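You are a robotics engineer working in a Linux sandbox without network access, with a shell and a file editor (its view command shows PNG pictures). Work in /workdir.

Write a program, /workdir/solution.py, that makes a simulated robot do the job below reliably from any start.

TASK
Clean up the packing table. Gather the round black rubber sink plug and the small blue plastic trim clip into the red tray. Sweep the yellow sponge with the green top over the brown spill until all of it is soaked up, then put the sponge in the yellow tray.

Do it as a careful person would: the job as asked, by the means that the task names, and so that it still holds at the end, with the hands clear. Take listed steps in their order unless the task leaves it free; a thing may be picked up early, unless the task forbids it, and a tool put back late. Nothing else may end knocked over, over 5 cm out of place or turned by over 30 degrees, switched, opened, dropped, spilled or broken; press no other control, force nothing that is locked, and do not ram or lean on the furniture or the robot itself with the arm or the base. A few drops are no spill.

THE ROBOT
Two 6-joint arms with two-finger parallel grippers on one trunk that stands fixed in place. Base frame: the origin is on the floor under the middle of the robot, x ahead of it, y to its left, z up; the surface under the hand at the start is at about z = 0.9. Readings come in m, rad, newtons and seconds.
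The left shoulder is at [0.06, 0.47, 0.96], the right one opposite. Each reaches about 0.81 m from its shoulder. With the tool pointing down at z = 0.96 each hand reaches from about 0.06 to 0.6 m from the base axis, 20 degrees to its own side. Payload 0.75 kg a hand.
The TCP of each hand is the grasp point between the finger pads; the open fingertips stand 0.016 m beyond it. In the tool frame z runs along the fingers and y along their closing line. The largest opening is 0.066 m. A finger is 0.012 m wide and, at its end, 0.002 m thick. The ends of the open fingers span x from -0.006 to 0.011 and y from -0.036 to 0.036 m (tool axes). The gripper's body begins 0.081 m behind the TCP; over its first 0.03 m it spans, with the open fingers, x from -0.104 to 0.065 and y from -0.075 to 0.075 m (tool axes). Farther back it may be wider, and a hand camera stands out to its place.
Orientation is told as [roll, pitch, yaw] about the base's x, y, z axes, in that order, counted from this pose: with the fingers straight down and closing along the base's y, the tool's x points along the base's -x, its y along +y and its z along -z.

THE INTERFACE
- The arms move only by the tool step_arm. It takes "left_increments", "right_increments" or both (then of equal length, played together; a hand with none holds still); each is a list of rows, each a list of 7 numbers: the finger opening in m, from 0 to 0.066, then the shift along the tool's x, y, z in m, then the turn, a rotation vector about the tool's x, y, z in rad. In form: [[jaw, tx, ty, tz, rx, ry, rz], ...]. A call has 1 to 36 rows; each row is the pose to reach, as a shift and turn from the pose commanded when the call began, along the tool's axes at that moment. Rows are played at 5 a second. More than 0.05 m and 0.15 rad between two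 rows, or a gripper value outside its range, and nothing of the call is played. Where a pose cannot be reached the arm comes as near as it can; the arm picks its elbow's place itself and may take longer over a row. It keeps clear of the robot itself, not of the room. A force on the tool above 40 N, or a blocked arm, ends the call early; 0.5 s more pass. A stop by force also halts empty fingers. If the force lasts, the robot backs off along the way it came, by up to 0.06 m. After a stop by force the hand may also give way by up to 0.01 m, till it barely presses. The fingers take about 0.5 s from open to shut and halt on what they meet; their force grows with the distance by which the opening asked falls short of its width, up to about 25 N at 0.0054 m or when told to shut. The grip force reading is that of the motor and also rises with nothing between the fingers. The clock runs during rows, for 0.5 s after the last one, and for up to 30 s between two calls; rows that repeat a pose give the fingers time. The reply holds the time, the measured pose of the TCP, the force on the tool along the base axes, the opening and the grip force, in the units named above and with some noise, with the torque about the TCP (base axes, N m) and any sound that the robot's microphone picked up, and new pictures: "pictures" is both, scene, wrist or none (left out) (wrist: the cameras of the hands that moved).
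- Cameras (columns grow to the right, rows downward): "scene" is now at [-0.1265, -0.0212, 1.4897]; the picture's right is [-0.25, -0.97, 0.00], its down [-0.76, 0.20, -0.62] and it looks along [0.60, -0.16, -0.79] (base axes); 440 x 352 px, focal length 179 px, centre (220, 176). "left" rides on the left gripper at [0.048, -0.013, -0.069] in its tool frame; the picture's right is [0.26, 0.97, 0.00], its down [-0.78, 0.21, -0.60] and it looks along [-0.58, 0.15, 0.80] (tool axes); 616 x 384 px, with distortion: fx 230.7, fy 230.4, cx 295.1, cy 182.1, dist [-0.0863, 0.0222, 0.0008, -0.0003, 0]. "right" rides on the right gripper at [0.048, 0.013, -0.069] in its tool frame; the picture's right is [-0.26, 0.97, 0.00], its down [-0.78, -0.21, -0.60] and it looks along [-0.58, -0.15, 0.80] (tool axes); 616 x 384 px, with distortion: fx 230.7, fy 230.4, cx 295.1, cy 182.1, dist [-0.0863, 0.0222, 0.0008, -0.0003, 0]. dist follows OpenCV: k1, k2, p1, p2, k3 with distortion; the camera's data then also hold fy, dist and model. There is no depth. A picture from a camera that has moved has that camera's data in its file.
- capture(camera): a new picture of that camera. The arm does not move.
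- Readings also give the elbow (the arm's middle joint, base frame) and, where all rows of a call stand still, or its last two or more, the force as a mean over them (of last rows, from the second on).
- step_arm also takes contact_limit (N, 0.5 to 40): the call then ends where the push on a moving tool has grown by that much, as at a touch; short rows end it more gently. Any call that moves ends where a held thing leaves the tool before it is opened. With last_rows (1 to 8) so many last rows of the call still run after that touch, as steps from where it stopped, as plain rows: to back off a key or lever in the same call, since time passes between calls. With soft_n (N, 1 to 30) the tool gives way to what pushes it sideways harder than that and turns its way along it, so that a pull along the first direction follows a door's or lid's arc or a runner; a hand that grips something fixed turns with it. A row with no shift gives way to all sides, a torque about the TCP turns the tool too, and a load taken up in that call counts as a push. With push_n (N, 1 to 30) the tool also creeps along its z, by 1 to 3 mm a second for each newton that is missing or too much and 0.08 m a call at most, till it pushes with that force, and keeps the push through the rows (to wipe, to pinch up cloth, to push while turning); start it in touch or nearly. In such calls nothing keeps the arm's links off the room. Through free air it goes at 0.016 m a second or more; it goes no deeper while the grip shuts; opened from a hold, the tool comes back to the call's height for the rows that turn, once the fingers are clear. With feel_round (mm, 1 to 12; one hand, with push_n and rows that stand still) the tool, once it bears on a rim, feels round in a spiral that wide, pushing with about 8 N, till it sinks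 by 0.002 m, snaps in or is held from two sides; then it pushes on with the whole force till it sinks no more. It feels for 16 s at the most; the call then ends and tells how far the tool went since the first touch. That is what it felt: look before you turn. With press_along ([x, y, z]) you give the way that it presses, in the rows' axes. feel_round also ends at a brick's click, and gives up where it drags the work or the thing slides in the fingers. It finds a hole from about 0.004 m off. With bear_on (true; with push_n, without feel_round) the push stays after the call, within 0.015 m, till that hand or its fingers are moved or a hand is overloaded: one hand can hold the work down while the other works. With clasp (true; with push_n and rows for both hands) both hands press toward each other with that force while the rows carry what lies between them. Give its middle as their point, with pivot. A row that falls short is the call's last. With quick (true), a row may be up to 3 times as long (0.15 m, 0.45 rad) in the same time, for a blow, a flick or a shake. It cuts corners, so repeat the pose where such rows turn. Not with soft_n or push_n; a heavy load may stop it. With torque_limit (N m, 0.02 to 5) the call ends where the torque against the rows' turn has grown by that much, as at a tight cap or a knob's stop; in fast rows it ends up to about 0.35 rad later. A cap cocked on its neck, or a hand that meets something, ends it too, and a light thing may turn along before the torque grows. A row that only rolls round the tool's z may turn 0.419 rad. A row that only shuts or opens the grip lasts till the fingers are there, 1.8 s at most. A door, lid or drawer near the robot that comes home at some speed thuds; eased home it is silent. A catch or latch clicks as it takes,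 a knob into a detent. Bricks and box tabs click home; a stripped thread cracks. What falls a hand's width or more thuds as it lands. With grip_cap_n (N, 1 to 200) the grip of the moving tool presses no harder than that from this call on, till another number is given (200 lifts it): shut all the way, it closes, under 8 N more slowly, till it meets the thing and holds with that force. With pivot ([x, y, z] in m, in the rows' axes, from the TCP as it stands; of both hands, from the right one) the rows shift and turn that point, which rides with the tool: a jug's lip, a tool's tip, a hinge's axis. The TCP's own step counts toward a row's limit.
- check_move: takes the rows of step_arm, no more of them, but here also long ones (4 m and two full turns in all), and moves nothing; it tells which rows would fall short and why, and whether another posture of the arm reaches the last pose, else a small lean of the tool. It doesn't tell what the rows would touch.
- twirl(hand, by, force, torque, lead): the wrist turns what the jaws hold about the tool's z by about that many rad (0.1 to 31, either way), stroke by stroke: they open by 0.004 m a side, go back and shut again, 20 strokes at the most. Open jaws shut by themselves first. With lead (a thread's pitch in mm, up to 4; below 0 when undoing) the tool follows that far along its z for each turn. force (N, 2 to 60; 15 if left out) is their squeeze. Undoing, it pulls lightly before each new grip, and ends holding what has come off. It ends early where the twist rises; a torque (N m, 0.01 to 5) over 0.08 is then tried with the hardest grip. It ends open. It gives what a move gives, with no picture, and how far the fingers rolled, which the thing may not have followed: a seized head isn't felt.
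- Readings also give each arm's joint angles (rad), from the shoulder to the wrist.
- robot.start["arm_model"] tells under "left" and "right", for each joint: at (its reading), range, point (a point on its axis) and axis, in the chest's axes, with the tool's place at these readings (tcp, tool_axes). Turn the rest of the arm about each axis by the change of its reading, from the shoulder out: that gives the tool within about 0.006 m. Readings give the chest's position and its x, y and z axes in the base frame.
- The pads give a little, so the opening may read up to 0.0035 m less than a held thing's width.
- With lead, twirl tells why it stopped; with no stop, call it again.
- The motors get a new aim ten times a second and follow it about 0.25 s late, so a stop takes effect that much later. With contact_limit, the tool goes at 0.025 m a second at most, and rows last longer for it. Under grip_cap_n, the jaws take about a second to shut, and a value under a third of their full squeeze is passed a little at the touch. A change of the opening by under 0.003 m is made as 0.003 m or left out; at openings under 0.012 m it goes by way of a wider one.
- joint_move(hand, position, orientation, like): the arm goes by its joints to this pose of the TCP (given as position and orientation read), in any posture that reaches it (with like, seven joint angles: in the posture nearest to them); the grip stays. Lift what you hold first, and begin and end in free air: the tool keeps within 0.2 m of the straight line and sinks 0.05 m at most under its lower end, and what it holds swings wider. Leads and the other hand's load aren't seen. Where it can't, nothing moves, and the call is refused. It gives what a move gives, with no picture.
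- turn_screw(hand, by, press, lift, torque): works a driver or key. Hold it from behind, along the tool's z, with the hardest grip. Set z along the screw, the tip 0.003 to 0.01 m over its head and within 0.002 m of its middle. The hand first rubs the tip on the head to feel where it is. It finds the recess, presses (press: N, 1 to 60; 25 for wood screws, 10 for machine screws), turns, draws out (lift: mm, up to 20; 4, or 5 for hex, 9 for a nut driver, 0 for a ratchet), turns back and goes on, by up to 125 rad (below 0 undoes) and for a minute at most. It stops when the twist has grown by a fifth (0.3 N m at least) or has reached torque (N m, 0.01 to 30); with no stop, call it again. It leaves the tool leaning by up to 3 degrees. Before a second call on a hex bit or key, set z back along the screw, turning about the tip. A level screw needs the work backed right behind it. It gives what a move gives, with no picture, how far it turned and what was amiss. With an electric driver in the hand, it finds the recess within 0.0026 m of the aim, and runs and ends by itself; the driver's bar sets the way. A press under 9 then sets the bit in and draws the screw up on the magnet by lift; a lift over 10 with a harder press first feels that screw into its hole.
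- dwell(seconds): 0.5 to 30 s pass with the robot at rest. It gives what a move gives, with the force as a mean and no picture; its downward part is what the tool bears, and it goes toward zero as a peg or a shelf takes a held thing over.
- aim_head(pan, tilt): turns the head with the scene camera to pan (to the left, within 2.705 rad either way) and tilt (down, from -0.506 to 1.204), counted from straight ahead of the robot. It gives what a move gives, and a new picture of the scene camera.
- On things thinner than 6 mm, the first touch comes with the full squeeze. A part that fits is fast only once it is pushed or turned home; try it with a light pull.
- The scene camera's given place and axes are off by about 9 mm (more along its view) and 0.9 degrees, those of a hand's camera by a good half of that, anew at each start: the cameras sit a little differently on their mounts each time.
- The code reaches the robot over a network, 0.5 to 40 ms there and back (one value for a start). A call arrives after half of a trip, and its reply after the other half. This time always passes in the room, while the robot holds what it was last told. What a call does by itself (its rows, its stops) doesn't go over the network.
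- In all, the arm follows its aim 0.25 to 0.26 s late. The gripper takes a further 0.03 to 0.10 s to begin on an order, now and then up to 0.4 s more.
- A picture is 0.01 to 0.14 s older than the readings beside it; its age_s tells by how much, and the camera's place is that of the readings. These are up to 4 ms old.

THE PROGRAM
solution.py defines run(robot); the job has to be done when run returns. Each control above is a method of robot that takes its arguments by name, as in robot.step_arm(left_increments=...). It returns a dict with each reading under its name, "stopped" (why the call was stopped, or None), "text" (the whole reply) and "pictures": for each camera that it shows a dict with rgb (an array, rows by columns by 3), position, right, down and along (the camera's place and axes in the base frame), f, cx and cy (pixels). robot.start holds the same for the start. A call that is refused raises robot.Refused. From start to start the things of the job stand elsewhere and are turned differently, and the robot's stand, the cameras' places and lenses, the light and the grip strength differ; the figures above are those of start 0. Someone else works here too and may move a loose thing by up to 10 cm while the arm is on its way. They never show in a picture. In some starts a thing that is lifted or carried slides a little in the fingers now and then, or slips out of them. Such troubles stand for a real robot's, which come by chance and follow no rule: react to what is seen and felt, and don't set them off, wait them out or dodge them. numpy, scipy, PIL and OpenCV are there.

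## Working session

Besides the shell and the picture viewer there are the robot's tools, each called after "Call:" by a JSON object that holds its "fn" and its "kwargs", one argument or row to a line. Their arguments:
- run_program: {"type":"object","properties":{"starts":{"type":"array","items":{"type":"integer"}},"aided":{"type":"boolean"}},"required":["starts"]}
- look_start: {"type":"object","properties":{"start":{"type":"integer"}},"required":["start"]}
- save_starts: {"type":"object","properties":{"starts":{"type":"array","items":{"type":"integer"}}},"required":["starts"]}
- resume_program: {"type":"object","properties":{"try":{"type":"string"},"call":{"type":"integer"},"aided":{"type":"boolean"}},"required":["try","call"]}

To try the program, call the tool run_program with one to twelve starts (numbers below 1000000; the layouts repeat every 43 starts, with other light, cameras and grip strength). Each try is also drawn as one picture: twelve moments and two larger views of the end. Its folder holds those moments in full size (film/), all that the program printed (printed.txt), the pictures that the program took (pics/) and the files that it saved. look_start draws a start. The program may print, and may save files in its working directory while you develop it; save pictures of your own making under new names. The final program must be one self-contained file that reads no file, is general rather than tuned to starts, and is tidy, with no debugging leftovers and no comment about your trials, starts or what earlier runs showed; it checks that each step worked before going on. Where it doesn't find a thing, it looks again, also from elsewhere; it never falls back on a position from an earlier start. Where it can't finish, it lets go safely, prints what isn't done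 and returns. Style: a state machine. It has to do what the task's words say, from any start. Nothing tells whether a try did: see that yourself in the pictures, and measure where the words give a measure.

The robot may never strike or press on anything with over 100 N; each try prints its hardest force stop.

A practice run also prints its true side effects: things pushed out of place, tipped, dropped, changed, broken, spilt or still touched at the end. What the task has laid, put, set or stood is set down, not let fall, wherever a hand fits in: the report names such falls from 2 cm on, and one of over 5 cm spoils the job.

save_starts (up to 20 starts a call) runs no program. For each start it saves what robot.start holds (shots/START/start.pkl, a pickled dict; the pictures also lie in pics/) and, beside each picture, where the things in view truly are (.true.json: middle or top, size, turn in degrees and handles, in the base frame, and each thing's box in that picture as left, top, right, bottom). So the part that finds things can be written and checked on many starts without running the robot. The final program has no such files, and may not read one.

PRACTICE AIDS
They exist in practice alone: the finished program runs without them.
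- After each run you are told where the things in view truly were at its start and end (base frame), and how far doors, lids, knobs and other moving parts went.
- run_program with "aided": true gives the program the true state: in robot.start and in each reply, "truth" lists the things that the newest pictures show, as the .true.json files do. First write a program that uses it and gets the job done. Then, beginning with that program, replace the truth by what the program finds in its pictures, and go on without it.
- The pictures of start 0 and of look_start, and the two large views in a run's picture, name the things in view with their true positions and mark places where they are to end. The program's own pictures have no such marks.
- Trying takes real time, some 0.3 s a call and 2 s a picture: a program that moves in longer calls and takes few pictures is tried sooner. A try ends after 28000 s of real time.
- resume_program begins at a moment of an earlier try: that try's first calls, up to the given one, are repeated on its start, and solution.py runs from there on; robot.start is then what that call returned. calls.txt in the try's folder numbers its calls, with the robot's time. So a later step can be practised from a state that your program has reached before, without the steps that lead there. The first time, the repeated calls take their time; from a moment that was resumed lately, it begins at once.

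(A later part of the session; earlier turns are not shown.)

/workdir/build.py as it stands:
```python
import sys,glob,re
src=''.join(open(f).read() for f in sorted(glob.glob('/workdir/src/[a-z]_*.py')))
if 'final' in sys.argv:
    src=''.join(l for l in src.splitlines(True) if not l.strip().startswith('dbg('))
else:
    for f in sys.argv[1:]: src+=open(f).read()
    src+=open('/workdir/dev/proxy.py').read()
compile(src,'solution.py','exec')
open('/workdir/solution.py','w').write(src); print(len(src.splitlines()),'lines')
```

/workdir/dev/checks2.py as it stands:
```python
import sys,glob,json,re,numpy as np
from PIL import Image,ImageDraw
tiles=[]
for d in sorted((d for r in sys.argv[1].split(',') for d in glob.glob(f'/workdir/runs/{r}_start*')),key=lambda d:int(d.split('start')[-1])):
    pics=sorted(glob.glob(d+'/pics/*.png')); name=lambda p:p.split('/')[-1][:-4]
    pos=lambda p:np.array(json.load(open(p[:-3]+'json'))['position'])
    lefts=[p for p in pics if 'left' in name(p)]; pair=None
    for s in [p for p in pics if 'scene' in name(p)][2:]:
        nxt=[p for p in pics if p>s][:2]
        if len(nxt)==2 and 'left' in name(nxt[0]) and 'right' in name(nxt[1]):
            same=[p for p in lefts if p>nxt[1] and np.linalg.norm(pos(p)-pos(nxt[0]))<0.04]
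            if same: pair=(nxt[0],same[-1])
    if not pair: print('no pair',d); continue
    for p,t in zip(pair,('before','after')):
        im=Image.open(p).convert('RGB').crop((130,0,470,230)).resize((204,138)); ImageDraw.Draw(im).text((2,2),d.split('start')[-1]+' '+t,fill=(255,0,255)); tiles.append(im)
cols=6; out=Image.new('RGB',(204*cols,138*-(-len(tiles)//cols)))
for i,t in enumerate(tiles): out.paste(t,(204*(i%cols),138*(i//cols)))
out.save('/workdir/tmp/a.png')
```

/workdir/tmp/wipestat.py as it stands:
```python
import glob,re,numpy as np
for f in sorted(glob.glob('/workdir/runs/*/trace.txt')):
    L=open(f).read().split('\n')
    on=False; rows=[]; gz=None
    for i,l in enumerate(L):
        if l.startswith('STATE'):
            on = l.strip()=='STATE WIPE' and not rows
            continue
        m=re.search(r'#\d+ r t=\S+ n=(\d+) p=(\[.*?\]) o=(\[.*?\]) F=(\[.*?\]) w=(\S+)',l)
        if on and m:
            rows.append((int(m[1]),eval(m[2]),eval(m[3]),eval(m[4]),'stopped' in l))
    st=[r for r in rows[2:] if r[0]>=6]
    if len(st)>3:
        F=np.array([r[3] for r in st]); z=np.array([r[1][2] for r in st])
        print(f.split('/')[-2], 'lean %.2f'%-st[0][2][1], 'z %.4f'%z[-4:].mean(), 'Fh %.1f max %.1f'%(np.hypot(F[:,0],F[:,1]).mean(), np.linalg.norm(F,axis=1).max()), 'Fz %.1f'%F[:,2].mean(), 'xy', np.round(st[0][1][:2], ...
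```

Call:
{"fn": "run_program", "kwargs": {
  "starts": [501,544,587,630,673,497,540,482,489,459,460,461]
}}

```text
start 501: the program ran to its end; ended at 386 s after 204 calls; force stops 0; side effects: none; picture: runs/086_start501/film.png
truly, at the start (base frame, m): trim clip middle [0.405, 0.131, 0.909], turned -54.0 degrees; parts tray middle [0.483, -0.137, 0.92], turned 96.0 degrees; sink plug middle [0.644, -0.133, 0.91], turned 51.0 degrees; sponge middle [0.415, -0.392, 0.916]; parts tray middle [0.676, -0.3, 0.915], turned -136.0 degrees; brake pad box middle [0.43, -0.6, 0.937], turned -86.0 degrees
truly, at the end (base frame, m): trim clip middle [0.511, -0.155, 0.913], turned 167.0 degrees; parts tray middle [0.485, -0.14, 0.92], turned 95.0 degrees; sink plug middle [0.494, -0.122, 0.914], turned 63.0 degrees; sponge middle [0.671, -0.306, 0.92]; parts tray middle [0.676, -0.3, 0.915], turned -136.0 degrees; brake pad box middle [0.43, -0.6, 0.937], turned -86.0 degrees; fuel filter box middle [0.43, -0.78, 0.97], turned -98.0 degrees
truly, parts that move: top packing table drawer slides from 0 (shut) to 336 (open) mm: 0 at the start, 0 to 0 on the way, 0 at the end; second packing table drawer slides from 0 (shut) to 336 (open) mm: 0 at the start, 0 to 0 on the way, 0 at the end
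PICK_PART: the sink plug is not where it was
The job is done.

start 544: the program ran to its end; ended at 356 s after 184 calls; force stops 0; side effects: none; picture: runs/086_start544/film.png
truly, at the start (base frame, m): trim clip middle [0.405, 0.131, 0.909], turned -54.0 degrees; parts tray middle [0.483, -0.137, 0.92], turned 96.0 degrees; sink plug middle [0.644, -0.133, 0.91], turned 51.0 degrees; sponge middle [0.415, -0.392, 0.916]; parts tray middle [0.676, -0.3, 0.915], turned -136.0 degrees
truly, at the end (base frame, m): trim clip middle [0.511, -0.151, 0.913], turned 162.0 degrees; parts tray middle [0.487, -0.138, 0.92], turned 95.0 degrees; sink plug middle [0.495, -0.12, 0.914], turned 73.0 degrees; sponge middle [0.67, -0.308, 0.92]; parts tray middle [0.675, -0.301, 0.915], turned -136.0 degrees; brake pad box middle [0.43, -0.6, 0.937], turned -86.0 degrees; fuel filter box middle [0.43, -0.78, 0.97], turned -98.0 degrees
truly, parts that move: top packing table drawer slides from 0 (shut) to 336 (open) mm: 0 at the start, 0 to 0 on the way, 0 at the end; second packing table drawer slides from 0 (shut) to 336 (open) mm: 0 at the start, 0 to 0 on the way, 0 at the end
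The job is done.

start 587: the program ran to its end; ended at 351 s after 181 calls; force stops 0; side effects: none; picture: runs/086_start587/film.png
truly, at the start (base frame, m): trim clip middle [0.405, 0.131, 0.909], turned -54.0 degrees; parts tray middle [0.483, -0.137, 0.92], turned 96.0 degrees; sink plug middle [0.644, -0.133, 0.91], turned 51.0 degrees; sponge middle [0.415, -0.392, 0.916]; parts tray middle [0.676, -0.3, 0.915], turned -136.0 degrees
truly, at the end (base frame, m): trim clip middle [0.508, -0.154, 0.913], turned 163.0 degrees; parts tray middle [0.483, -0.14, 0.92], turned 95.0 degrees; sink plug middle [0.489, -0.123, 0.914], turned 72.0 degrees; sponge middle [0.671, -0.305, 0.92]; parts tray middle [0.676, -0.3, 0.915], turned -136.0 degrees; brake pad box middle [0.43, -0.6, 0.937], turned -86.0 degrees; fuel filter box middle [0.43, -0.78, 0.97], turned -98.0 degrees
truly, parts that move: top packing table drawer slides from 0 (shut) to 336 (open) mm: 0 at the start, 0 to 0 on the way, 0 at the end; second packing table drawer slides from 0 (shut) to 336 (open) mm: 0 at the start, 0 to 0 on the way, 0 at the end
The job is done.

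start 630: the program ran to its end; ended at 354 s after 182 calls; force stops 0; side effects: none; picture: runs/086_start630/film.png
truly, at the start (base frame, m): parts tray middle [0.483, -0.137, 0.92], turned 96.0 degrees; sink plug middle [0.644, -0.133, 0.91], turned 51.0 degrees; sponge middle [0.415, -0.392, 0.916]; parts tray middle [0.676, -0.3, 0.915], turned -136.0 degrees; brake pad box middle [0.43, -0.6, 0.937], turned -86.0 degrees
truly, at the end (base frame, m): trim clip middle [0.513, -0.15, 0.913], turned 158.0 degrees; parts tray middle [0.487, -0.137, 0.92], turned 94.0 degrees; sink plug middle [0.494, -0.122, 0.914], turned 69.0 degrees; sponge middle [0.673, -0.303, 0.92]; parts tray middle [0.676, -0.3, 0.915], turned -136.0 degrees; brake pad box middle [0.43, -0.6, 0.937], turned -86.0 degrees; fuel filter box middle [0.43, -0.78, 0.97], turned -98.0 degrees
truly, parts that move: top packing table drawer slides from 0 (shut) to 336 (open) mm: 0 at the start, 0 to 0 on the way, 0 at the end; second packing table drawer slides from 0 (shut) to 336 (open) mm: 0 at the start, 0 to 0 on the way, 0 at the end
The job is done.

start 673: the program ran to its end; ended at 355 s after 183 calls; force stops 0; side effects: none; picture: runs/086_start673/film.png
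truly, at the start (base frame, m): parts tray middle [0.483, -0.137, 0.92], turned 96.0 degrees; sink plug middle [0.644, -0.133, 0.91], turned 51.0 degrees; sponge middle [0.415, -0.392, 0.916]; parts tray middle [0.676, -0.3, 0.915], turned -136.0 degrees; brake pad box middle [0.43, -0.6, 0.937], turned -86.0 degrees
truly, at the end (base frame, m): trim clip middle [0.508, -0.157, 0.912], turned 163.0 degrees; parts tray middle [0.481, -0.138, 0.92], turned 95.0 degrees; sink plug middle [0.488, -0.123, 0.914], turned 75.0 degrees; sponge middle [0.673, -0.304, 0.92]; parts tray middle [0.676, -0.3, 0.915], turned -136.0 degrees; brake pad box middle [0.43, -0.6, 0.937], turned -86.0 degrees; fuel filter box middle [0.43, -0.78, 0.97], turned -98.0 degrees
truly, parts that move: top packing table drawer slides from 0 (shut) to 336 (open) mm: 0 at the start, 0 to 0 on the way, 0 at the end; second packing table drawer slides from 0 (shut) to 336 (open) mm: 0 at the start, 0 to 0 on the way, 0 at the end
The job is done.

start 497: the program ran to its end; ended at 319 s after 184 calls; force stops 0; side effects: none; picture: runs/086_start497/film.png
truly, at the start (base frame, m): parts tray middle [0.375, 0.093, 0.92], turned 33.0 degrees; sink plug middle [0.629, 0.077, 0.91], turned 65.0 degrees; sponge middle [0.362, -0.218, 0.916]; parts tray middle [0.634, -0.143, 0.915], turned -92.0 degrees; brake pad box middle [0.43, -0.4, 0.937], turned -86.0 degrees
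truly, at the end (base frame, m): trim clip middle [0.349, 0.084, 0.913], turned -146.0 degrees; parts tray middle [0.374, 0.094, 0.92], turned 32.0 degrees; sink plug middle [0.39, 0.095, 0.914], turned 86.0 degrees; sponge middle [0.639, -0.149, 0.92]; parts tray middle [0.635, -0.148, 0.915], turned -93.0 degrees; fuel filter box middle [0.43, -0.58, 0.97], turned -98.0 degrees; brake pad box middle [0.43, -0.4, 0.937], turned -86.0 degrees; parts tray middle [0.42, -0.8, 0.93], turned -90.0 degrees
truly, parts that move: top packing table drawer slides from 0 (shut) to 336 (open) mm: 0 at the start, 0 to 0 on the way, 0 at the end; scanner clear key slides from 0 (shut) to 4 (open) mm: -0 at the start, -0 to -0 on the way, -0 at the end; second packing table drawer slides from 0 (shut) to 336 (open) mm: 0 at the start, 0 to 0 on the way, 0 at the end
The job is done.

start 540: the program ran to its end; ended at 375 s after 230 calls; force stops 0; side effects: none; picture: runs/086_start540/film.png
truly, at the start (base frame, m): trim clip middle [0.508, 0.309, 0.909], turned 138.0 degrees; parts tray middle [0.375, 0.093, 0.92], turned 33.0 degrees; sink plug middle [0.629, 0.077, 0.91], turned 65.0 degrees; sponge middle [0.362, -0.218, 0.916]; parts tray middle [0.634, -0.143, 0.915], turned -92.0 degrees; brake pad box middle [0.43, -0.4, 0.937], turned -86.0 degrees
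truly, at the end (base frame, m): trim clip middle [0.361, 0.107, 0.913], turned 127.0 degrees; parts tray middle [0.38, 0.095, 0.92], turned 32.0 degrees; sink plug middle [0.401, 0.094, 0.914], turned 85.0 degrees; sponge middle [0.668, -0.099, 0.92]; parts tray middle [0.667, -0.099, 0.915], turned -87.0 degrees; fuel filter box middle [0.43, -0.58, 0.97], turned -98.0 degrees; brake pad box middle [0.43, -0.4, 0.937], turned -86.0 degrees; parts tray middle [0.42, -0.8, 0.93], turned -90.0 degrees
truly, parts that move: top packing table drawer slides from 0 (shut) to 336 (open) mm: 0 at the start, 0 to 0 on the way, 0 at the end; scanner clear key slides from 0 (shut) to 4 (open) mm: -0 at the start, -0 to -0 on the way, -0 at the end; second packing table drawer slides from 0 (shut) to 336 (open) mm: 0 at the start, 0 to 0 on the way, 0 at the end
FIND_TRAY: the yellow tray is not where it was
The job is done.

start 482: the program ran to its end; ended at 284 s after 154 calls; force stops 0; side effects: none; picture: runs/086_start482/film.png
truly, at the start (base frame, m): trim clip middle [0.403, 0.127, 0.909], turned -127.0 degrees; parts tray middle [0.508, 0.049, 0.92], turned -53.0 degrees; sink plug middle [0.615, 0.261, 0.91], turned -48.0 degrees; sponge middle [0.496, -0.244, 0.916]; parts tray middle [0.637, -0.189, 0.915], turned 48.0 degrees; brake pad box middle [0.48, -0.45, 0.937], turned -86.0 degrees
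truly, at the end (base frame, m): trim clip middle [0.536, 0.042, 0.913], turned -33.0 degrees; parts tray middle [0.509, 0.057, 0.92], turned -51.0 degrees; sink plug middle [0.502, 0.064, 0.914], turned -77.0 degrees; sponge middle [0.638, -0.186, 0.92]; parts tray middle [0.635, -0.189, 0.915], turned 48.0 degrees; brake pad box middle [0.48, -0.45, 0.937], turned -86.0 degrees; fuel filter box middle [0.48, -0.63, 0.97], turned -98.0 degrees
truly, parts that move: top packing table drawer slides from 0 (shut) to 336 (open) mm: 0 at the start, 0 to 0 on the way, 0 at the end; second packing table drawer slides from 0 (shut) to 336 (open) mm: 0 at the start, 0 to 0 on the way, 0 at the end
The job is done.

start 489: the program ran to its end; ended at 289 s after 154 calls; force stops 0; side effects: none; picture: runs/086_start489/film.png
truly, at the start (base frame, m): parts tray middle [0.378, 0.027, 0.92], turned 19.0 degrees; sink plug middle [0.563, 0.264, 0.91], turned -112.0 degrees; sponge middle [0.345, -0.261, 0.916]; parts tray middle [0.617, -0.16, 0.915], turned 160.0 degrees; brake pad box middle [0.38, -0.45, 0.937], turned -86.0 degrees
truly, at the end (base frame, m): trim clip middle [0.355, 0.053, 0.913], turned 106.0 degrees; parts tray middle [0.373, 0.031, 0.92], turned 19.0 degrees; sink plug middle [0.389, 0.016, 0.914], turned -118.0 degrees; sponge middle [0.618, -0.158, 0.92]; parts tray middle [0.617, -0.16, 0.915], turned 160.0 degrees; brake pad box middle [0.38, -0.45, 0.937], turned -86.0 degrees; fuel filter box middle [0.38, -0.63, 0.97], turned -98.0 degrees
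truly, parts that move: top packing table drawer slides from 0 (shut) to 336 (open) mm: 0 at the start, 0 to 0 on the way, 0 at the end; second packing table drawer slides from 0 (shut) to 336 (open) mm: 0 at the start, 0 to 0 on the way, 0 at the end
PICK_PART: the sink plug is not where it was
The job is done.

start 459: the program ran to its end; ended at 297 s after 163 calls; force stops 0; side effects: none; picture: runs/086_start459/film.png
truly, at the start (base frame, m): trim clip middle [0.385, 0.239, 0.909], turned 73.0 degrees; parts tray middle [0.41, 0.031, 0.92], turned 170.0 degrees; sink plug middle [0.562, 0.122, 0.91], turned 87.0 degrees; sponge middle [0.411, -0.287, 0.916]; parts tray middle [0.6, -0.174, 0.915], turned -83.0 degrees; brake pad box middle [0.38, -0.45, 0.937], turned -86.0 degrees
truly, at the end (base frame, m): trim clip middle [0.388, 0.04, 0.913], turned 173.0 degrees; parts tray middle [0.413, 0.03, 0.92], turned 170.0 degrees; sink plug middle [0.425, 0.013, 0.914], turned 67.0 degrees; sponge middle [0.606, -0.17, 0.92]; parts tray middle [0.6, -0.174, 0.915], turned -83.0 degrees; brake pad box middle [0.38, -0.45, 0.937], turned -86.0 degrees; fuel filter box middle [0.38, -0.63, 0.97], turned -98.0 degrees
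truly, parts that move: top packing table drawer slides from 0 (shut) to 336 (open) mm: 0 at the start, 0 to 0 on the way, 0 at the end; second packing table drawer slides from 0 (shut) to 336 (open) mm: 0 at the start, 0 to 0 on the way, 0 at the end
The job is done.

start 460: the program ran to its end; ended at 278 s after 152 calls; force stops 0; side effects: none; picture: runs/086_start460/film.png
truly, at the start (base frame, m): parts tray middle [0.404, 0.085, 0.92], turned -24.0 degrees; sink plug middle [0.691, 0.277, 0.91], turned -131.0 degrees; sponge middle [0.334, -0.215, 0.916]; parts tray middle [0.661, -0.062, 0.915], turned -58.0 degrees; brake pad box middle [0.43, -0.4, 0.937], turned -86.0 degrees
truly, at the end (base frame, m): trim clip middle [0.388, 0.107, 0.913], turned 170.0 degrees; parts tray middle [0.409, 0.087, 0.92], turned -25.0 degrees; sink plug middle [0.42, 0.068, 0.914], turned 177.0 degrees; sponge middle [0.665, -0.059, 0.92]; parts tray middle [0.661, -0.062, 0.915], turned -58.0 degrees; fuel filter box middle [0.43, -0.58, 0.97], turned -98.0 degrees; brake pad box middle [0.43, -0.4, 0.937], turned -86.0 degrees; parts tray middle [0.42, -0.8, 0.93], turned -90.0 degrees
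truly, parts that move: top packing table drawer slides from 0 (shut) to 336 (open) mm: 0 at the start, 0 to 0 on the way, 0 at the end; second packing table drawer slides from 0 (shut) to 336 (open) mm: 0 at the start, 0 to 0 on the way, 0 at the end
The job is done.

start 461: the program ran to its end; ended at 303 s after 167 calls; force stops 0; side effects: none; picture: runs/086_start461/film.png
truly, at the start (base frame, m): trim clip middle [0.445, 0.239, 0.909], turned 156.0 degrees; parts tray middle [0.547, 0.018, 0.92], turned 15.0 degrees; sink plug middle [0.53, 0.232, 0.91], turned 170.0 degrees; sponge middle [0.496, -0.258, 0.916]; parts tray middle [0.654, -0.143, 0.915], turned -27.0 degrees; brake pad box middle [0.43, -0.4, 0.937], turned -86.0 degrees
truly, at the end (base frame, m): trim clip middle [0.538, 0.032, 0.913], turned 115.0 degrees; parts tray middle [0.549, 0.023, 0.92], turned 17.0 degrees; sink plug middle [0.574, 0.006, 0.914], turned 144.0 degrees; sponge middle [0.657, -0.145, 0.92]; parts tray middle [0.654, -0.143, 0.915], turned -27.0 degrees; fuel filter box middle [0.43, -0.58, 0.97], turned -98.0 degrees; brake pad box middle [0.43, -0.4, 0.937], turned -86.0 degrees; parts tray middle [0.42, -0.8, 0.93], turned -90.0 degrees
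truly, parts that move: top packing table drawer slides from 0 (shut) to 336 (open) mm: 0 at the start, 0 to 0 on the way, 0 at the end; scanner clear key slides from 0 (shut) to 4 (open) mm: -0 at the start, -0 to -0 on the way, -0 at the end; second packing table drawer slides from 0 (shut) to 336 (open) mm: 0 at the start, 0 to 0 on the way, 0 at the end
The job is done.
```

```bash
cd /workdir && python3 build.py final && cp solution.py tmp/final_v5.py && python3 tmp/wipestat.py | grep '^086'; grep -c "STATE WIPE" runs/086*/trace.txt; python3 dev/checks2.py 086; cp tmp/a.png tmp/a086.png; python3 dev/checks2.py 080; cp tmp/a.png tmp/a080.png; python3 dev/checks2.py 079; cp tmp/a.png tmp/a079.png
```

```text
1549 lines
086_start459 lean 0.39 z 0.9240 Fh 17.7 max 19.1 Fz 1.9 xy [ 0.41 -0.12] 
086_start460 lean 0.46 z 0.9275 Fh 18.2 max 20.0 Fz 3.7 xy [ 0.46 -0.08] 
086_start461 lean 0.45 z 0.9233 Fh 18.1 max 19.5 Fz 0.4 xy [ 0.46 -0.07] 
086_start482 lean 0.48 z 0.9288 Fh 18.1 max 20.3 Fz 4.3 xy [ 0.51 -0.12] 
086_start489 lean 0.43 z 0.9249 Fh 15.2 max 17.9 Fz 4.2 xy [ 0.4  -0.13] 
086_start497 lean 0.50 z 0.9295 Fh 18.3 max 19.9 Fz 4.7 xy [ 0.46 -0.06] 
086_start501 lean 0.46 z 0.9230 Fh 16.6 max 20.2 Fz 4.2 xy [ 0.46 -0.26] 
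086_start540 lean 0.52 z 0.9269 Fh 17.4 max 19.5 Fz 4.6 xy [ 0.46 -0.07] 
086_start544 lean 0.46 z 0.9232 Fh 16.2 max 19.8 Fz 4.4 xy [ 0.46 -0.26] 
086_start587 lean 0.47 z 0.9234 Fh 16.5 max 17.9 Fz 4.2 xy [ 0.46 -0.27] 
086_start630 lean 0.46 z 0.9252 Fh 15.1 max 16.4 Fz 1.5 xy [ 0.46 -0.26] 
086_start673 lean 0.48 z 0.9273 Fh 14.9 max 16.1 Fz 1.5 xy [ 0.45 -0.26] 
runs/086_start459/trace.txt:1
runs/086_start460/trace.txt:1
runs/086_start461/trace.txt:1
runs/086_start482/trace.txt:1
runs/086_start489/trace.txt:1
runs/086_start497/trace.txt:1
runs/086_start501/trace.txt:1
runs/086_start540/trace.txt:1
runs/086_start544/trace.txt:1
runs/086_start587/trace.txt:1
runs/086_start630/trace.txt:1
runs/086_start673/trace.txt:1
no pair /workdir/runs/080_start458
```

View /workdir/tmp/a086.png

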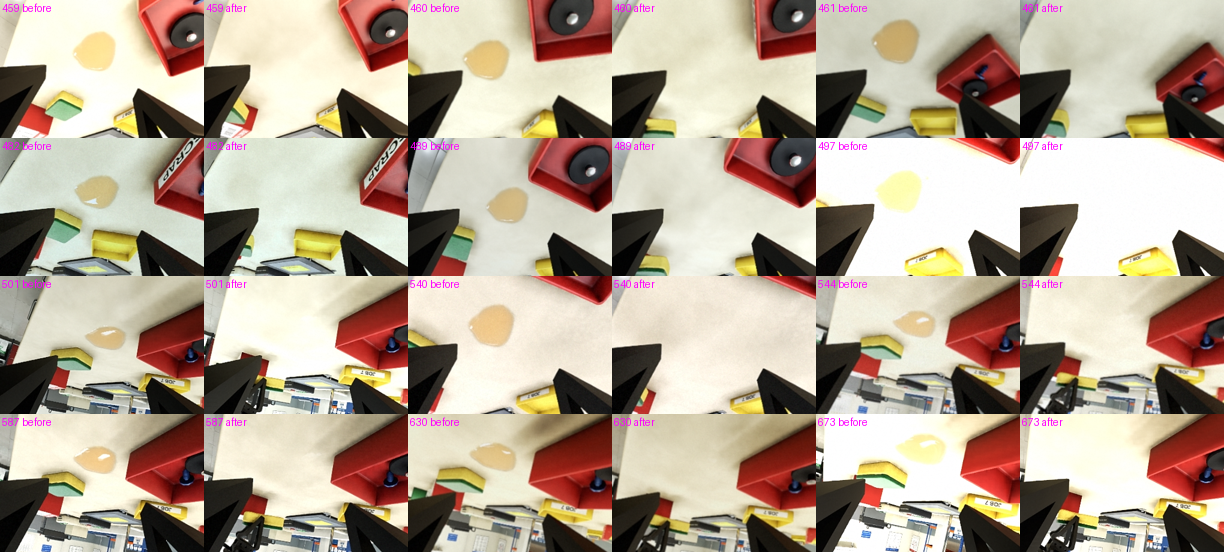

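View /workdir/tmp/a079.png

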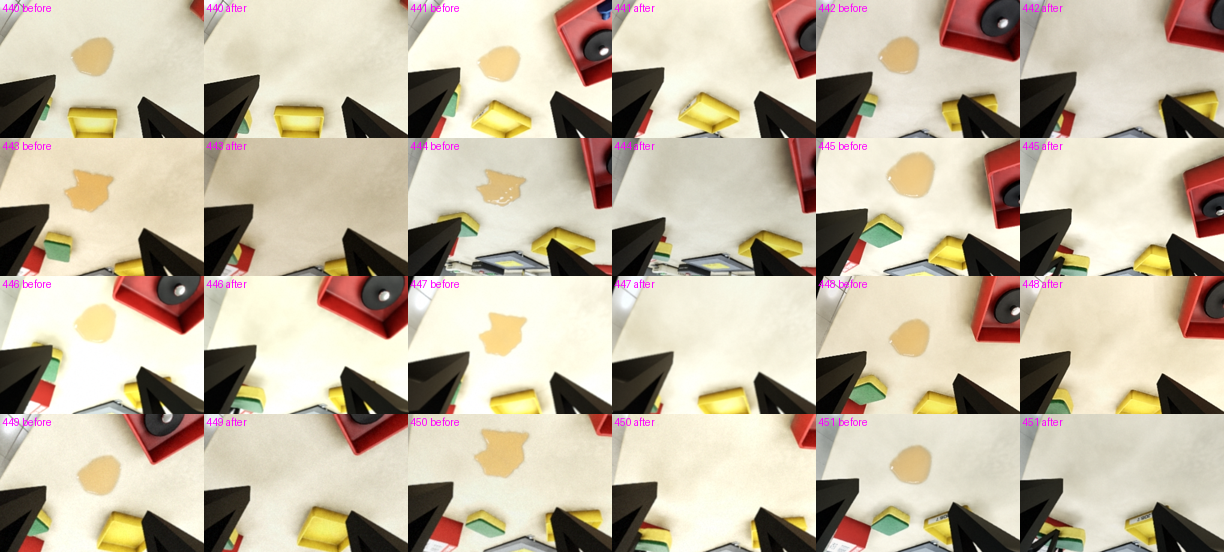

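```bash
cd /workdir && python3 dev/lint.py; cmp solution.py tmp/final_v5.py; awk 'length>120' solution.py; grep -n "dbg\|truth\|open(" solution.py
```

```text
unused top ['run']
Thing unused methods []
View unused methods []
Blob unused methods []
Fit unused methods []
Lie unused methods []
Setback unused methods []
Hand unused methods []
State unused methods []
Job unused methods []
stored never read set()
```

Call:
{"fn": "run_program", "kwargs": {
  "starts": [700,701,702,703,704,705,706,707,708,709,710,711]
}}

```text
start 700: the program ran to its end; ended at 295 s after 164 calls; force stops 0; side effects: none; picture: runs/087_start700/film.png
truly, at the start (base frame, m): trim clip middle [0.318, 0.247, 0.909], turned 75.0 degrees; parts tray middle [0.392, 0.039, 0.92], turned 125.0 degrees; sink plug middle [0.571, 0.037, 0.91], turned -6.0 degrees; sponge middle [0.368, -0.282, 0.916]; parts tray middle [0.597, -0.106, 0.915], turned 66.0 degrees; brake pad box middle [0.38, -0.45, 0.937], turned -86.0 degrees
truly, at the end (base frame, m): trim clip middle [0.376, 0.06, 0.913], turned 141.0 degrees; parts tray middle [0.397, 0.047, 0.92], turned 126.0 degrees; sink plug middle [0.42, 0.042, 0.914], turned 14.0 degrees; sponge middle [0.598, -0.102, 0.92]; parts tray middle [0.597, -0.106, 0.915], turned 66.0 degrees; brake pad box middle [0.38, -0.45, 0.937], turned -86.0 degrees; fuel filter box middle [0.38, -0.63, 0.97], turned -98.0 degrees
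truly, parts that move: top packing table drawer slides from 0 (shut) to 336 (open) mm: 0 at the start, 0 to 0 on the way, 0 at the end; second packing table drawer slides from 0 (shut) to 336 (open) mm: 0 at the start, 0 to 0 on the way, 0 at the end
PICK_PART: the sink plug is not where it was
The job is done.

start 701: the program ran to its end; ended at 281 s after 149 calls; force stops 0; side effects: none; picture: runs/087_start701/film.png
truly, at the start (base frame, m): trim clip middle [0.262, 0.181, 0.909], turned -55.0 degrees; parts tray middle [0.382, 0.145, 0.92], turned 92.0 degrees; sink plug middle [0.51, 0.198, 0.91], turned -119.0 degrees; sponge middle [0.424, -0.292, 0.916]; parts tray middle [0.666, -0.196, 0.915], turned -8.0 degrees; brake pad box middle [0.38, -0.45, 0.937], turned -86.0 degrees
truly, at the end (base frame, m): trim clip middle [0.379, 0.17, 0.913], turned -95.0 degrees; parts tray middle [0.373, 0.145, 0.92], turned 92.0 degrees; sink plug middle [0.389, 0.126, 0.914], turned -130.0 degrees; sponge middle [0.668, -0.195, 0.92]; parts tray middle [0.666, -0.196, 0.915], turned -8.0 degrees; brake pad box middle [0.38, -0.45, 0.937], turned -86.0 degrees; fuel filter box middle [0.38, -0.63, 0.97], turned -98.0 degrees
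truly, parts that move: top packing table drawer slides from 0 (shut) to 336 (open) mm: 0 at the start, 0 to 0 on the way, 0 at the end; scanner clear key slides from 0 (shut) to 4 (open) mm: -0 at the start, -0 to -0 on the way, -0 at the end; second packing table drawer slides from 0 (shut) to 336 (open) mm: 0 at the start, 0 to 0 on the way, 0 at the end
The job is done.

start 702: the program ran to its end; ended at 423 s after 184 calls; force stops 0; side effects: none; picture: runs/087_start702/film.png
truly, at the start (base frame, m): trim clip middle [0.48, 0.131, 0.909], turned 108.0 degrees; parts tray middle [0.445, 0.023, 0.92], turned 80.0 degrees; sink plug middle [0.572, 0.09, 0.91], turned -57.0 degrees; sponge middle [0.426, -0.33, 0.916]; parts tray middle [0.646, -0.164, 0.915], turned 27.0 degrees
truly, at the end (base frame, m): trim clip middle [0.462, -0.004, 0.913], turned 134.0 degrees; parts tray middle [0.44, 0.023, 0.92], turned 80.0 degrees; sink plug middle [0.581, 0.023, 0.91], turned -52.0 degrees; sponge middle [0.648, -0.16, 0.92]; parts tray middle [0.646, -0.164, 0.915], turned 27.0 degrees; brake pad box middle [0.43, -0.5, 0.937], turned -86.0 degrees; fuel filter box middle [0.43, -0.68, 0.97], turned -98.0 degrees
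truly, parts that move: top packing table drawer slides from 0 (shut) to 336 (open) mm: 0 at the start, 0 to 0 on the way, 0 at the end; second packing table drawer slides from 0 (shut) to 336 (open) mm: 0 at the start, 0 to 0 on the way, 0 at the end
PICK_PART: the sink plug is not where it was
PICK_PART: the sink plug is not where it was
PICK_PART: the sink plug is not where it was
PICK_PART: the sink plug is not where it was
PICK_PART: the sink plug is not where it was
PICK_PART: the sink plug is not where it was
PICK_PART: the sink plug is not where it was
PICK_PART: the sink plug is not where it was
PICK_PART: the sink plug is not where it was
PICK_PART: the sink plug is not where it was
PICK_PART: the sink plug is not where it was
PICK_PART: the sink plug is not where it was
Not done: putting away the sink plug

start 703: the program ran to its end; ended at 294 s after 166 calls; force stops 0; side effects: none; picture: runs/087_start703/film.png
truly, at the start (base frame, m): trim clip middle [0.352, 0.018, 0.909], turned -74.0 degrees; parts tray middle [0.465, 0.015, 0.92], turned 74.0 degrees; sink plug middle [0.545, 0.186, 0.91], turned 14.0 degrees; sponge middle [0.41, -0.262, 0.916]; parts tray middle [0.603, -0.182, 0.915], turned 117.0 degrees; brake pad box middle [0.38, -0.45, 0.937], turned -86.0 degrees
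truly, at the end (base frame, m): trim clip middle [0.462, 0.02, 0.913], turned -23.0 degrees; parts tray middle [0.467, 0.016, 0.92], turned 74.0 degrees; sink plug middle [0.484, -0.009, 0.914], turned -13.0 degrees; sponge middle [0.602, -0.184, 0.92]; parts tray middle [0.603, -0.182, 0.915], turned 117.0 degrees; brake pad box middle [0.38, -0.45, 0.937], turned -86.0 degrees; fuel filter box middle [0.38, -0.63, 0.97], turned -98.0 degrees
truly, parts that move: top packing table drawer slides from 0 (shut) to 336 (open) mm: 0 at the start, 0 to 0 on the way, 0 at the end; second packing table drawer slides from 0 (shut) to 336 (open) mm: 0 at the start, 0 to 0 on the way, 0 at the end; scanner clear key slides from 0 (shut) to 4 (open) mm: -0 at the start, -0 to -0 on the way, -0 at the end
The job is done.

start 704: the program ran to its end; ended at 279 s after 151 calls; force stops 0; side effects: none; picture: runs/087_start704/film.png
truly, at the start (base frame, m): trim clip middle [0.493, 0.186, 0.909], turned 124.0 degrees; parts tray middle [0.378, 0.027, 0.92], turned 19.0 degrees; sink plug middle [0.563, 0.264, 0.91], turned -112.0 degrees; sponge middle [0.345, -0.261, 0.916]; parts tray middle [0.617, -0.16, 0.915], turned 160.0 degrees; brake pad box middle [0.38, -0.45, 0.937], turned -86.0 degrees
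truly, at the end (base frame, m): trim clip middle [0.357, 0.047, 0.913], turned 94.0 degrees; parts tray middle [0.373, 0.025, 0.92], turned 19.0 degrees; sink plug middle [0.391, 0.017, 0.914], turned -111.0 degrees; sponge middle [0.619, -0.157, 0.92]; parts tray middle [0.617, -0.16, 0.915], turned 160.0 degrees; brake pad box middle [0.38, -0.45, 0.937], turned -86.0 degrees; fuel filter box middle [0.38, -0.63, 0.97], turned -98.0 degrees
truly, parts that move: top packing table drawer slides from 0 (shut) to 336 (open) mm: 0 at the start, 0 to 0 on the way, 0 at the end; second packing table drawer slides from 0 (shut) to 336 (open) mm: 0 at the start, 0 to 0 on the way, 0 at the end
PICK_PART: the sink plug is not where it was
The job is done.

start 705: the program ran to its end; ended at 284 s after 153 calls; force stops 0; side effects: none; picture: runs/087_start705/film.png
truly, at the start (base frame, m): trim clip middle [0.336, 0.311, 0.909], turned -5.0 degrees; parts tray middle [0.451, 0.25, 0.92], turned -137.0 degrees; sink plug middle [0.627, 0.201, 0.91], turned -107.0 degrees; sponge middle [0.353, -0.188, 0.916]; parts tray middle [0.544, -0.135, 0.915], turned -25.0 degrees; brake pad box middle [0.38, -0.35, 0.937], turned -86.0 degrees
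truly, at the end (base frame, m): trim clip middle [0.428, 0.264, 0.913], turned -46.0 degrees; parts tray middle [0.449, 0.25, 0.92], turned -138.0 degrees; sink plug middle [0.471, 0.253, 0.914], turned -94.0 degrees; sponge middle [0.544, -0.132, 0.92]; parts tray middle [0.544, -0.135, 0.915], turned -25.0 degrees; fuel filter box middle [0.38, -0.53, 0.97], turned -98.0 degrees; brake pad box middle [0.38, -0.35, 0.937], turned -86.0 degrees; parts tray middle [0.37, -0.75, 0.93], turned -90.0 degrees
truly, parts that move: top packing table drawer slides from 0 (shut) to 336 (open) mm: 0 at the start, 0 to 0 on the way, 0 at the end; scanner clear key slides from 0 (shut) to 4 (open) mm: -0 at the start, -0 to -0 on the way, -0 at the end; second packing table drawer slides from 0 (shut) to 336 (open) mm: 0 at the start, 0 to 0 on the way, 0 at the end
PICK_PART: the sink plug is not where it was
The job is done.

start 706: the program ran to its end; ended at 302 s after 169 calls; force stops 0; side effects: none; picture: runs/087_start706/film.png
truly, at the start (base frame, m): trim clip middle [0.31, 0.103, 0.909], turned 83.0 degrees; parts tray middle [0.42, 0.102, 0.92], turned 136.0 degrees; sink plug middle [0.642, 0.207, 0.91], turned -97.0 degrees; sponge middle [0.381, -0.245, 0.916]; parts tray middle [0.577, -0.169, 0.915], turned 113.0 degrees; brake pad box middle [0.38, -0.4, 0.937], turned -86.0 degrees; fuel filter box middle [0.38, -0.58, 0.97], turned -98.0 degrees
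truly, at the end (base frame, m): trim clip middle [0.412, 0.128, 0.913], turned 121.0 degrees; parts tray middle [0.423, 0.104, 0.92], turned 136.0 degrees; sink plug middle [0.427, 0.087, 0.914], turned -154.0 degrees; sponge middle [0.573, -0.161, 0.92]; parts tray middle [0.576, -0.167, 0.915], turned 113.0 degrees; fuel filter box middle [0.38, -0.58, 0.97], turned -98.0 degrees; brake pad box middle [0.38, -0.4, 0.937], turned -86.0 degrees; parts tray middle [0.37, -0.8, 0.93], turned -90.0 degrees
truly, parts that move: top packing table drawer slides from 0 (shut) to 336 (open) mm: 0 at the start, 0 to 0 on the way, 0 at the end; scanner clear key slides from 0 (shut) to 4 (open) mm: -0 at the start, -0 to -0 on the way, -0 at the end; second packing table drawer slides from 0 (shut) to 336 (open) mm: 0 at the start, 0 to 0 on the way, 0 at the end
STOW_SPONGE: the yellow tray is not where it was
The job is done.

start 707: the program ran to its end; ended at 269 s after 147 calls; force stops 0; side effects: none; picture: runs/087_start707/film.png
truly, at the start (base frame, m): trim clip middle [0.483, 0.371, 0.909], turned -132.0 degrees; parts tray middle [0.383, 0.127, 0.92], turned 178.0 degrees; sink plug middle [0.503, 0.118, 0.91], turned 5.0 degrees; sponge middle [0.379, -0.186, 0.916]; parts tray middle [0.575, -0.059, 0.915], turned 32.0 degrees; brake pad box middle [0.43, -0.35, 0.937], turned -86.0 degrees
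truly, at the end (base frame, m): trim clip middle [0.384, 0.154, 0.913], turned 86.0 degrees; parts tray middle [0.38, 0.128, 0.92], turned 178.0 degrees; sink plug middle [0.4, 0.11, 0.914], turned -17.0 degrees; sponge middle [0.575, -0.057, 0.92]; parts tray middle [0.575, -0.059, 0.915], turned 32.0 degrees; fuel filter box middle [0.43, -0.53, 0.97], turned -98.0 degrees; brake pad box middle [0.43, -0.35, 0.937], turned -86.0 degrees; parts tray middle [0.42, -0.75, 0.93], turned -90.0 degrees
truly, parts that move: top packing table drawer slides from 0 (shut) to 336 (open) mm: 0 at the start, 0 to 0 on the way, 0 at the end; second packing table drawer slides from 0 (shut) to 336 (open) mm: 0 at the start, 0 to 0 on the way, 0 at the end
The job is done.

start 708: the program ran to its end; ended at 366 s after 190 calls; force stops 0; side effects: none; picture: runs/087_start708/film.png
truly, at the start (base frame, m): trim clip middle [0.479, 0.193, 0.909], turned 127.0 degrees; parts tray middle [0.417, 0.072, 0.92], turned -140.0 degrees; sink plug middle [0.566, 0.021, 0.91], turned 89.0 degrees; sponge middle [0.46, -0.298, 0.916]; parts tray middle [0.62, -0.147, 0.915], turned 144.0 degrees; brake pad box middle [0.38, -0.45, 0.937], turned -86.0 degrees
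truly, at the end (base frame, m): trim clip middle [0.404, 0.097, 0.913], turned 130.0 degrees; parts tray middle [0.415, 0.073, 0.92], turned -140.0 degrees; sink plug middle [0.421, 0.058, 0.914], turned 27.0 degrees; sponge middle [0.623, -0.145, 0.92]; parts tray middle [0.62, -0.147, 0.915], turned 143.0 degrees; brake pad box middle [0.38, -0.45, 0.937], turned -86.0 degrees; fuel filter box middle [0.38, -0.63, 0.97], turned -98.0 degrees
truly, parts that move: top packing table drawer slides from 0 (shut) to 336 (open) mm: 0 at the start, 0 to 0 on the way, 0 at the end; scanner clear key slides from 0 (shut) to 4 (open) mm: -0 at the start, -0 to -0 on the way, -0 at the end; second packing table drawer slides from 0 (shut) to 336 (open) mm: 0 at the start, 0 to 0 on the way, 0 at the end
PICK_PART: the sink plug is not where it was
The job is done.

start 709: the program ran to its end; ended at 308 s after 167 calls; force stops 0; side effects: none; picture: runs/087_start709/film.png
truly, at the start (base frame, m): trim clip middle [0.38, 0.125, 0.909], turned -7.0 degrees; parts tray middle [0.488, 0.161, 0.92], turned -89.0 degrees; sink plug middle [0.538, -0.017, 0.91], turned 109.0 degrees; sponge middle [0.432, -0.273, 0.916]; parts tray middle [0.562, -0.161, 0.915], turned -98.0 degrees; brake pad box middle [0.38, -0.45, 0.937], turned -86.0 degrees
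truly, at the end (base frame, m): trim clip middle [0.486, 0.185, 0.913], turned -97.0 degrees; parts tray middle [0.491, 0.16, 0.92], turned -89.0 degrees; sink plug middle [0.504, 0.146, 0.914], turned 86.0 degrees; sponge middle [0.561, -0.162, 0.92]; parts tray middle [0.562, -0.161, 0.915], turned -98.0 degrees; brake pad box middle [0.38, -0.45, 0.937], turned -86.0 degrees; fuel filter box middle [0.38, -0.63, 0.97], turned -98.0 degrees
truly, parts that move: top packing table drawer slides from 0 (shut) to 336 (open) mm: 0 at the start, 0 to 0 on the way, 0 at the end; second packing table drawer slides from 0 (shut) to 336 (open) mm: 0 at the start, 0 to 0 on the way, 0 at the end
The job is done.

start 710: the program ran to its end; ended at 281 s after 158 calls; force stops 0; side effects: none; picture: runs/087_start710/film.png
truly, at the start (base frame, m): trim clip middle [0.366, 0.198, 0.909], turned -159.0 degrees; parts tray middle [0.423, 0.079, 0.92], turned -157.0 degrees; sink plug middle [0.655, 0.194, 0.91], turned 164.0 degrees; sponge middle [0.448, -0.155, 0.916]; parts tray middle [0.637, -0.135, 0.915], turned 11.0 degrees; brake pad box middle [0.43, -0.4, 0.937], turned -86.0 degrees
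truly, at the end (base frame, m): trim clip middle [0.407, 0.101, 0.913], turned 110.0 degrees; parts tray middle [0.422, 0.081, 0.92], turned -157.0 degrees; sink plug middle [0.444, 0.075, 0.914], turned 169.0 degrees; sponge middle [0.635, -0.133, 0.92]; parts tray middle [0.637, -0.135, 0.915], turned 11.0 degrees; fuel filter box middle [0.43, -0.58, 0.97], turned -98.0 degrees; brake pad box middle [0.43, -0.4, 0.937], turned -86.0 degrees; parts tray middle [0.42, -0.8, 0.93], turned -90.0 degrees
truly, parts that move: top packing table drawer slides from 0 (shut) to 336 (open) mm: 0 at the start, 0 to 0 on the way, 0 at the end; second packing table drawer slides from 0 (shut) to 336 (open) mm: 0 at the start, 0 to 0 on the way, 0 at the end
PICK_PART: the sink plug is not where it was
The job is done.

start 711: the program ran to its end; ended at 289 s after 147 calls; force stops 0; side effects: none; picture: runs/087_start711/film.png
truly, at the start (base frame, m): trim clip middle [0.322, 0.262, 0.909], turned -142.0 degrees; parts tray middle [0.472, 0.12, 0.92], turned 94.0 degrees; sink plug middle [0.658, 0.244, 0.91], turned 44.0 degrees; sponge middle [0.301, -0.133, 0.916]; parts tray middle [0.561, -0.082, 0.915], turned 67.0 degrees; brake pad box middle [0.38, -0.35, 0.937], turned -86.0 degrees
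truly, at the end (base frame, m): trim clip middle [0.442, 0.127, 0.913], turned 179.0 degrees; parts tray middle [0.477, 0.123, 0.92], turned 93.0 degrees; sink plug middle [0.495, 0.11, 0.914], turned 24.0 degrees; sponge middle [0.558, -0.078, 0.92]; parts tray middle [0.561, -0.082, 0.915], turned 67.0 degrees; fuel filter box middle [0.38, -0.53, 0.97], turned -98.0 degrees; brake pad box middle [0.38, -0.35, 0.937], turned -86.0 degrees; parts tray middle [0.37, -0.75, 0.93], turned -90.0 degrees
truly, parts that move: top packing table drawer slides from 0 (shut) to 336 (open) mm: 0 at the start, 0 to 0 on the way, 0 at the end; second packing table drawer slides from 0 (shut) to 336 (open) mm: 0 at the start, 0 to 0 on the way, 0 at the end
PICK_PART: the trim clip is not where it was
The job is done.
```

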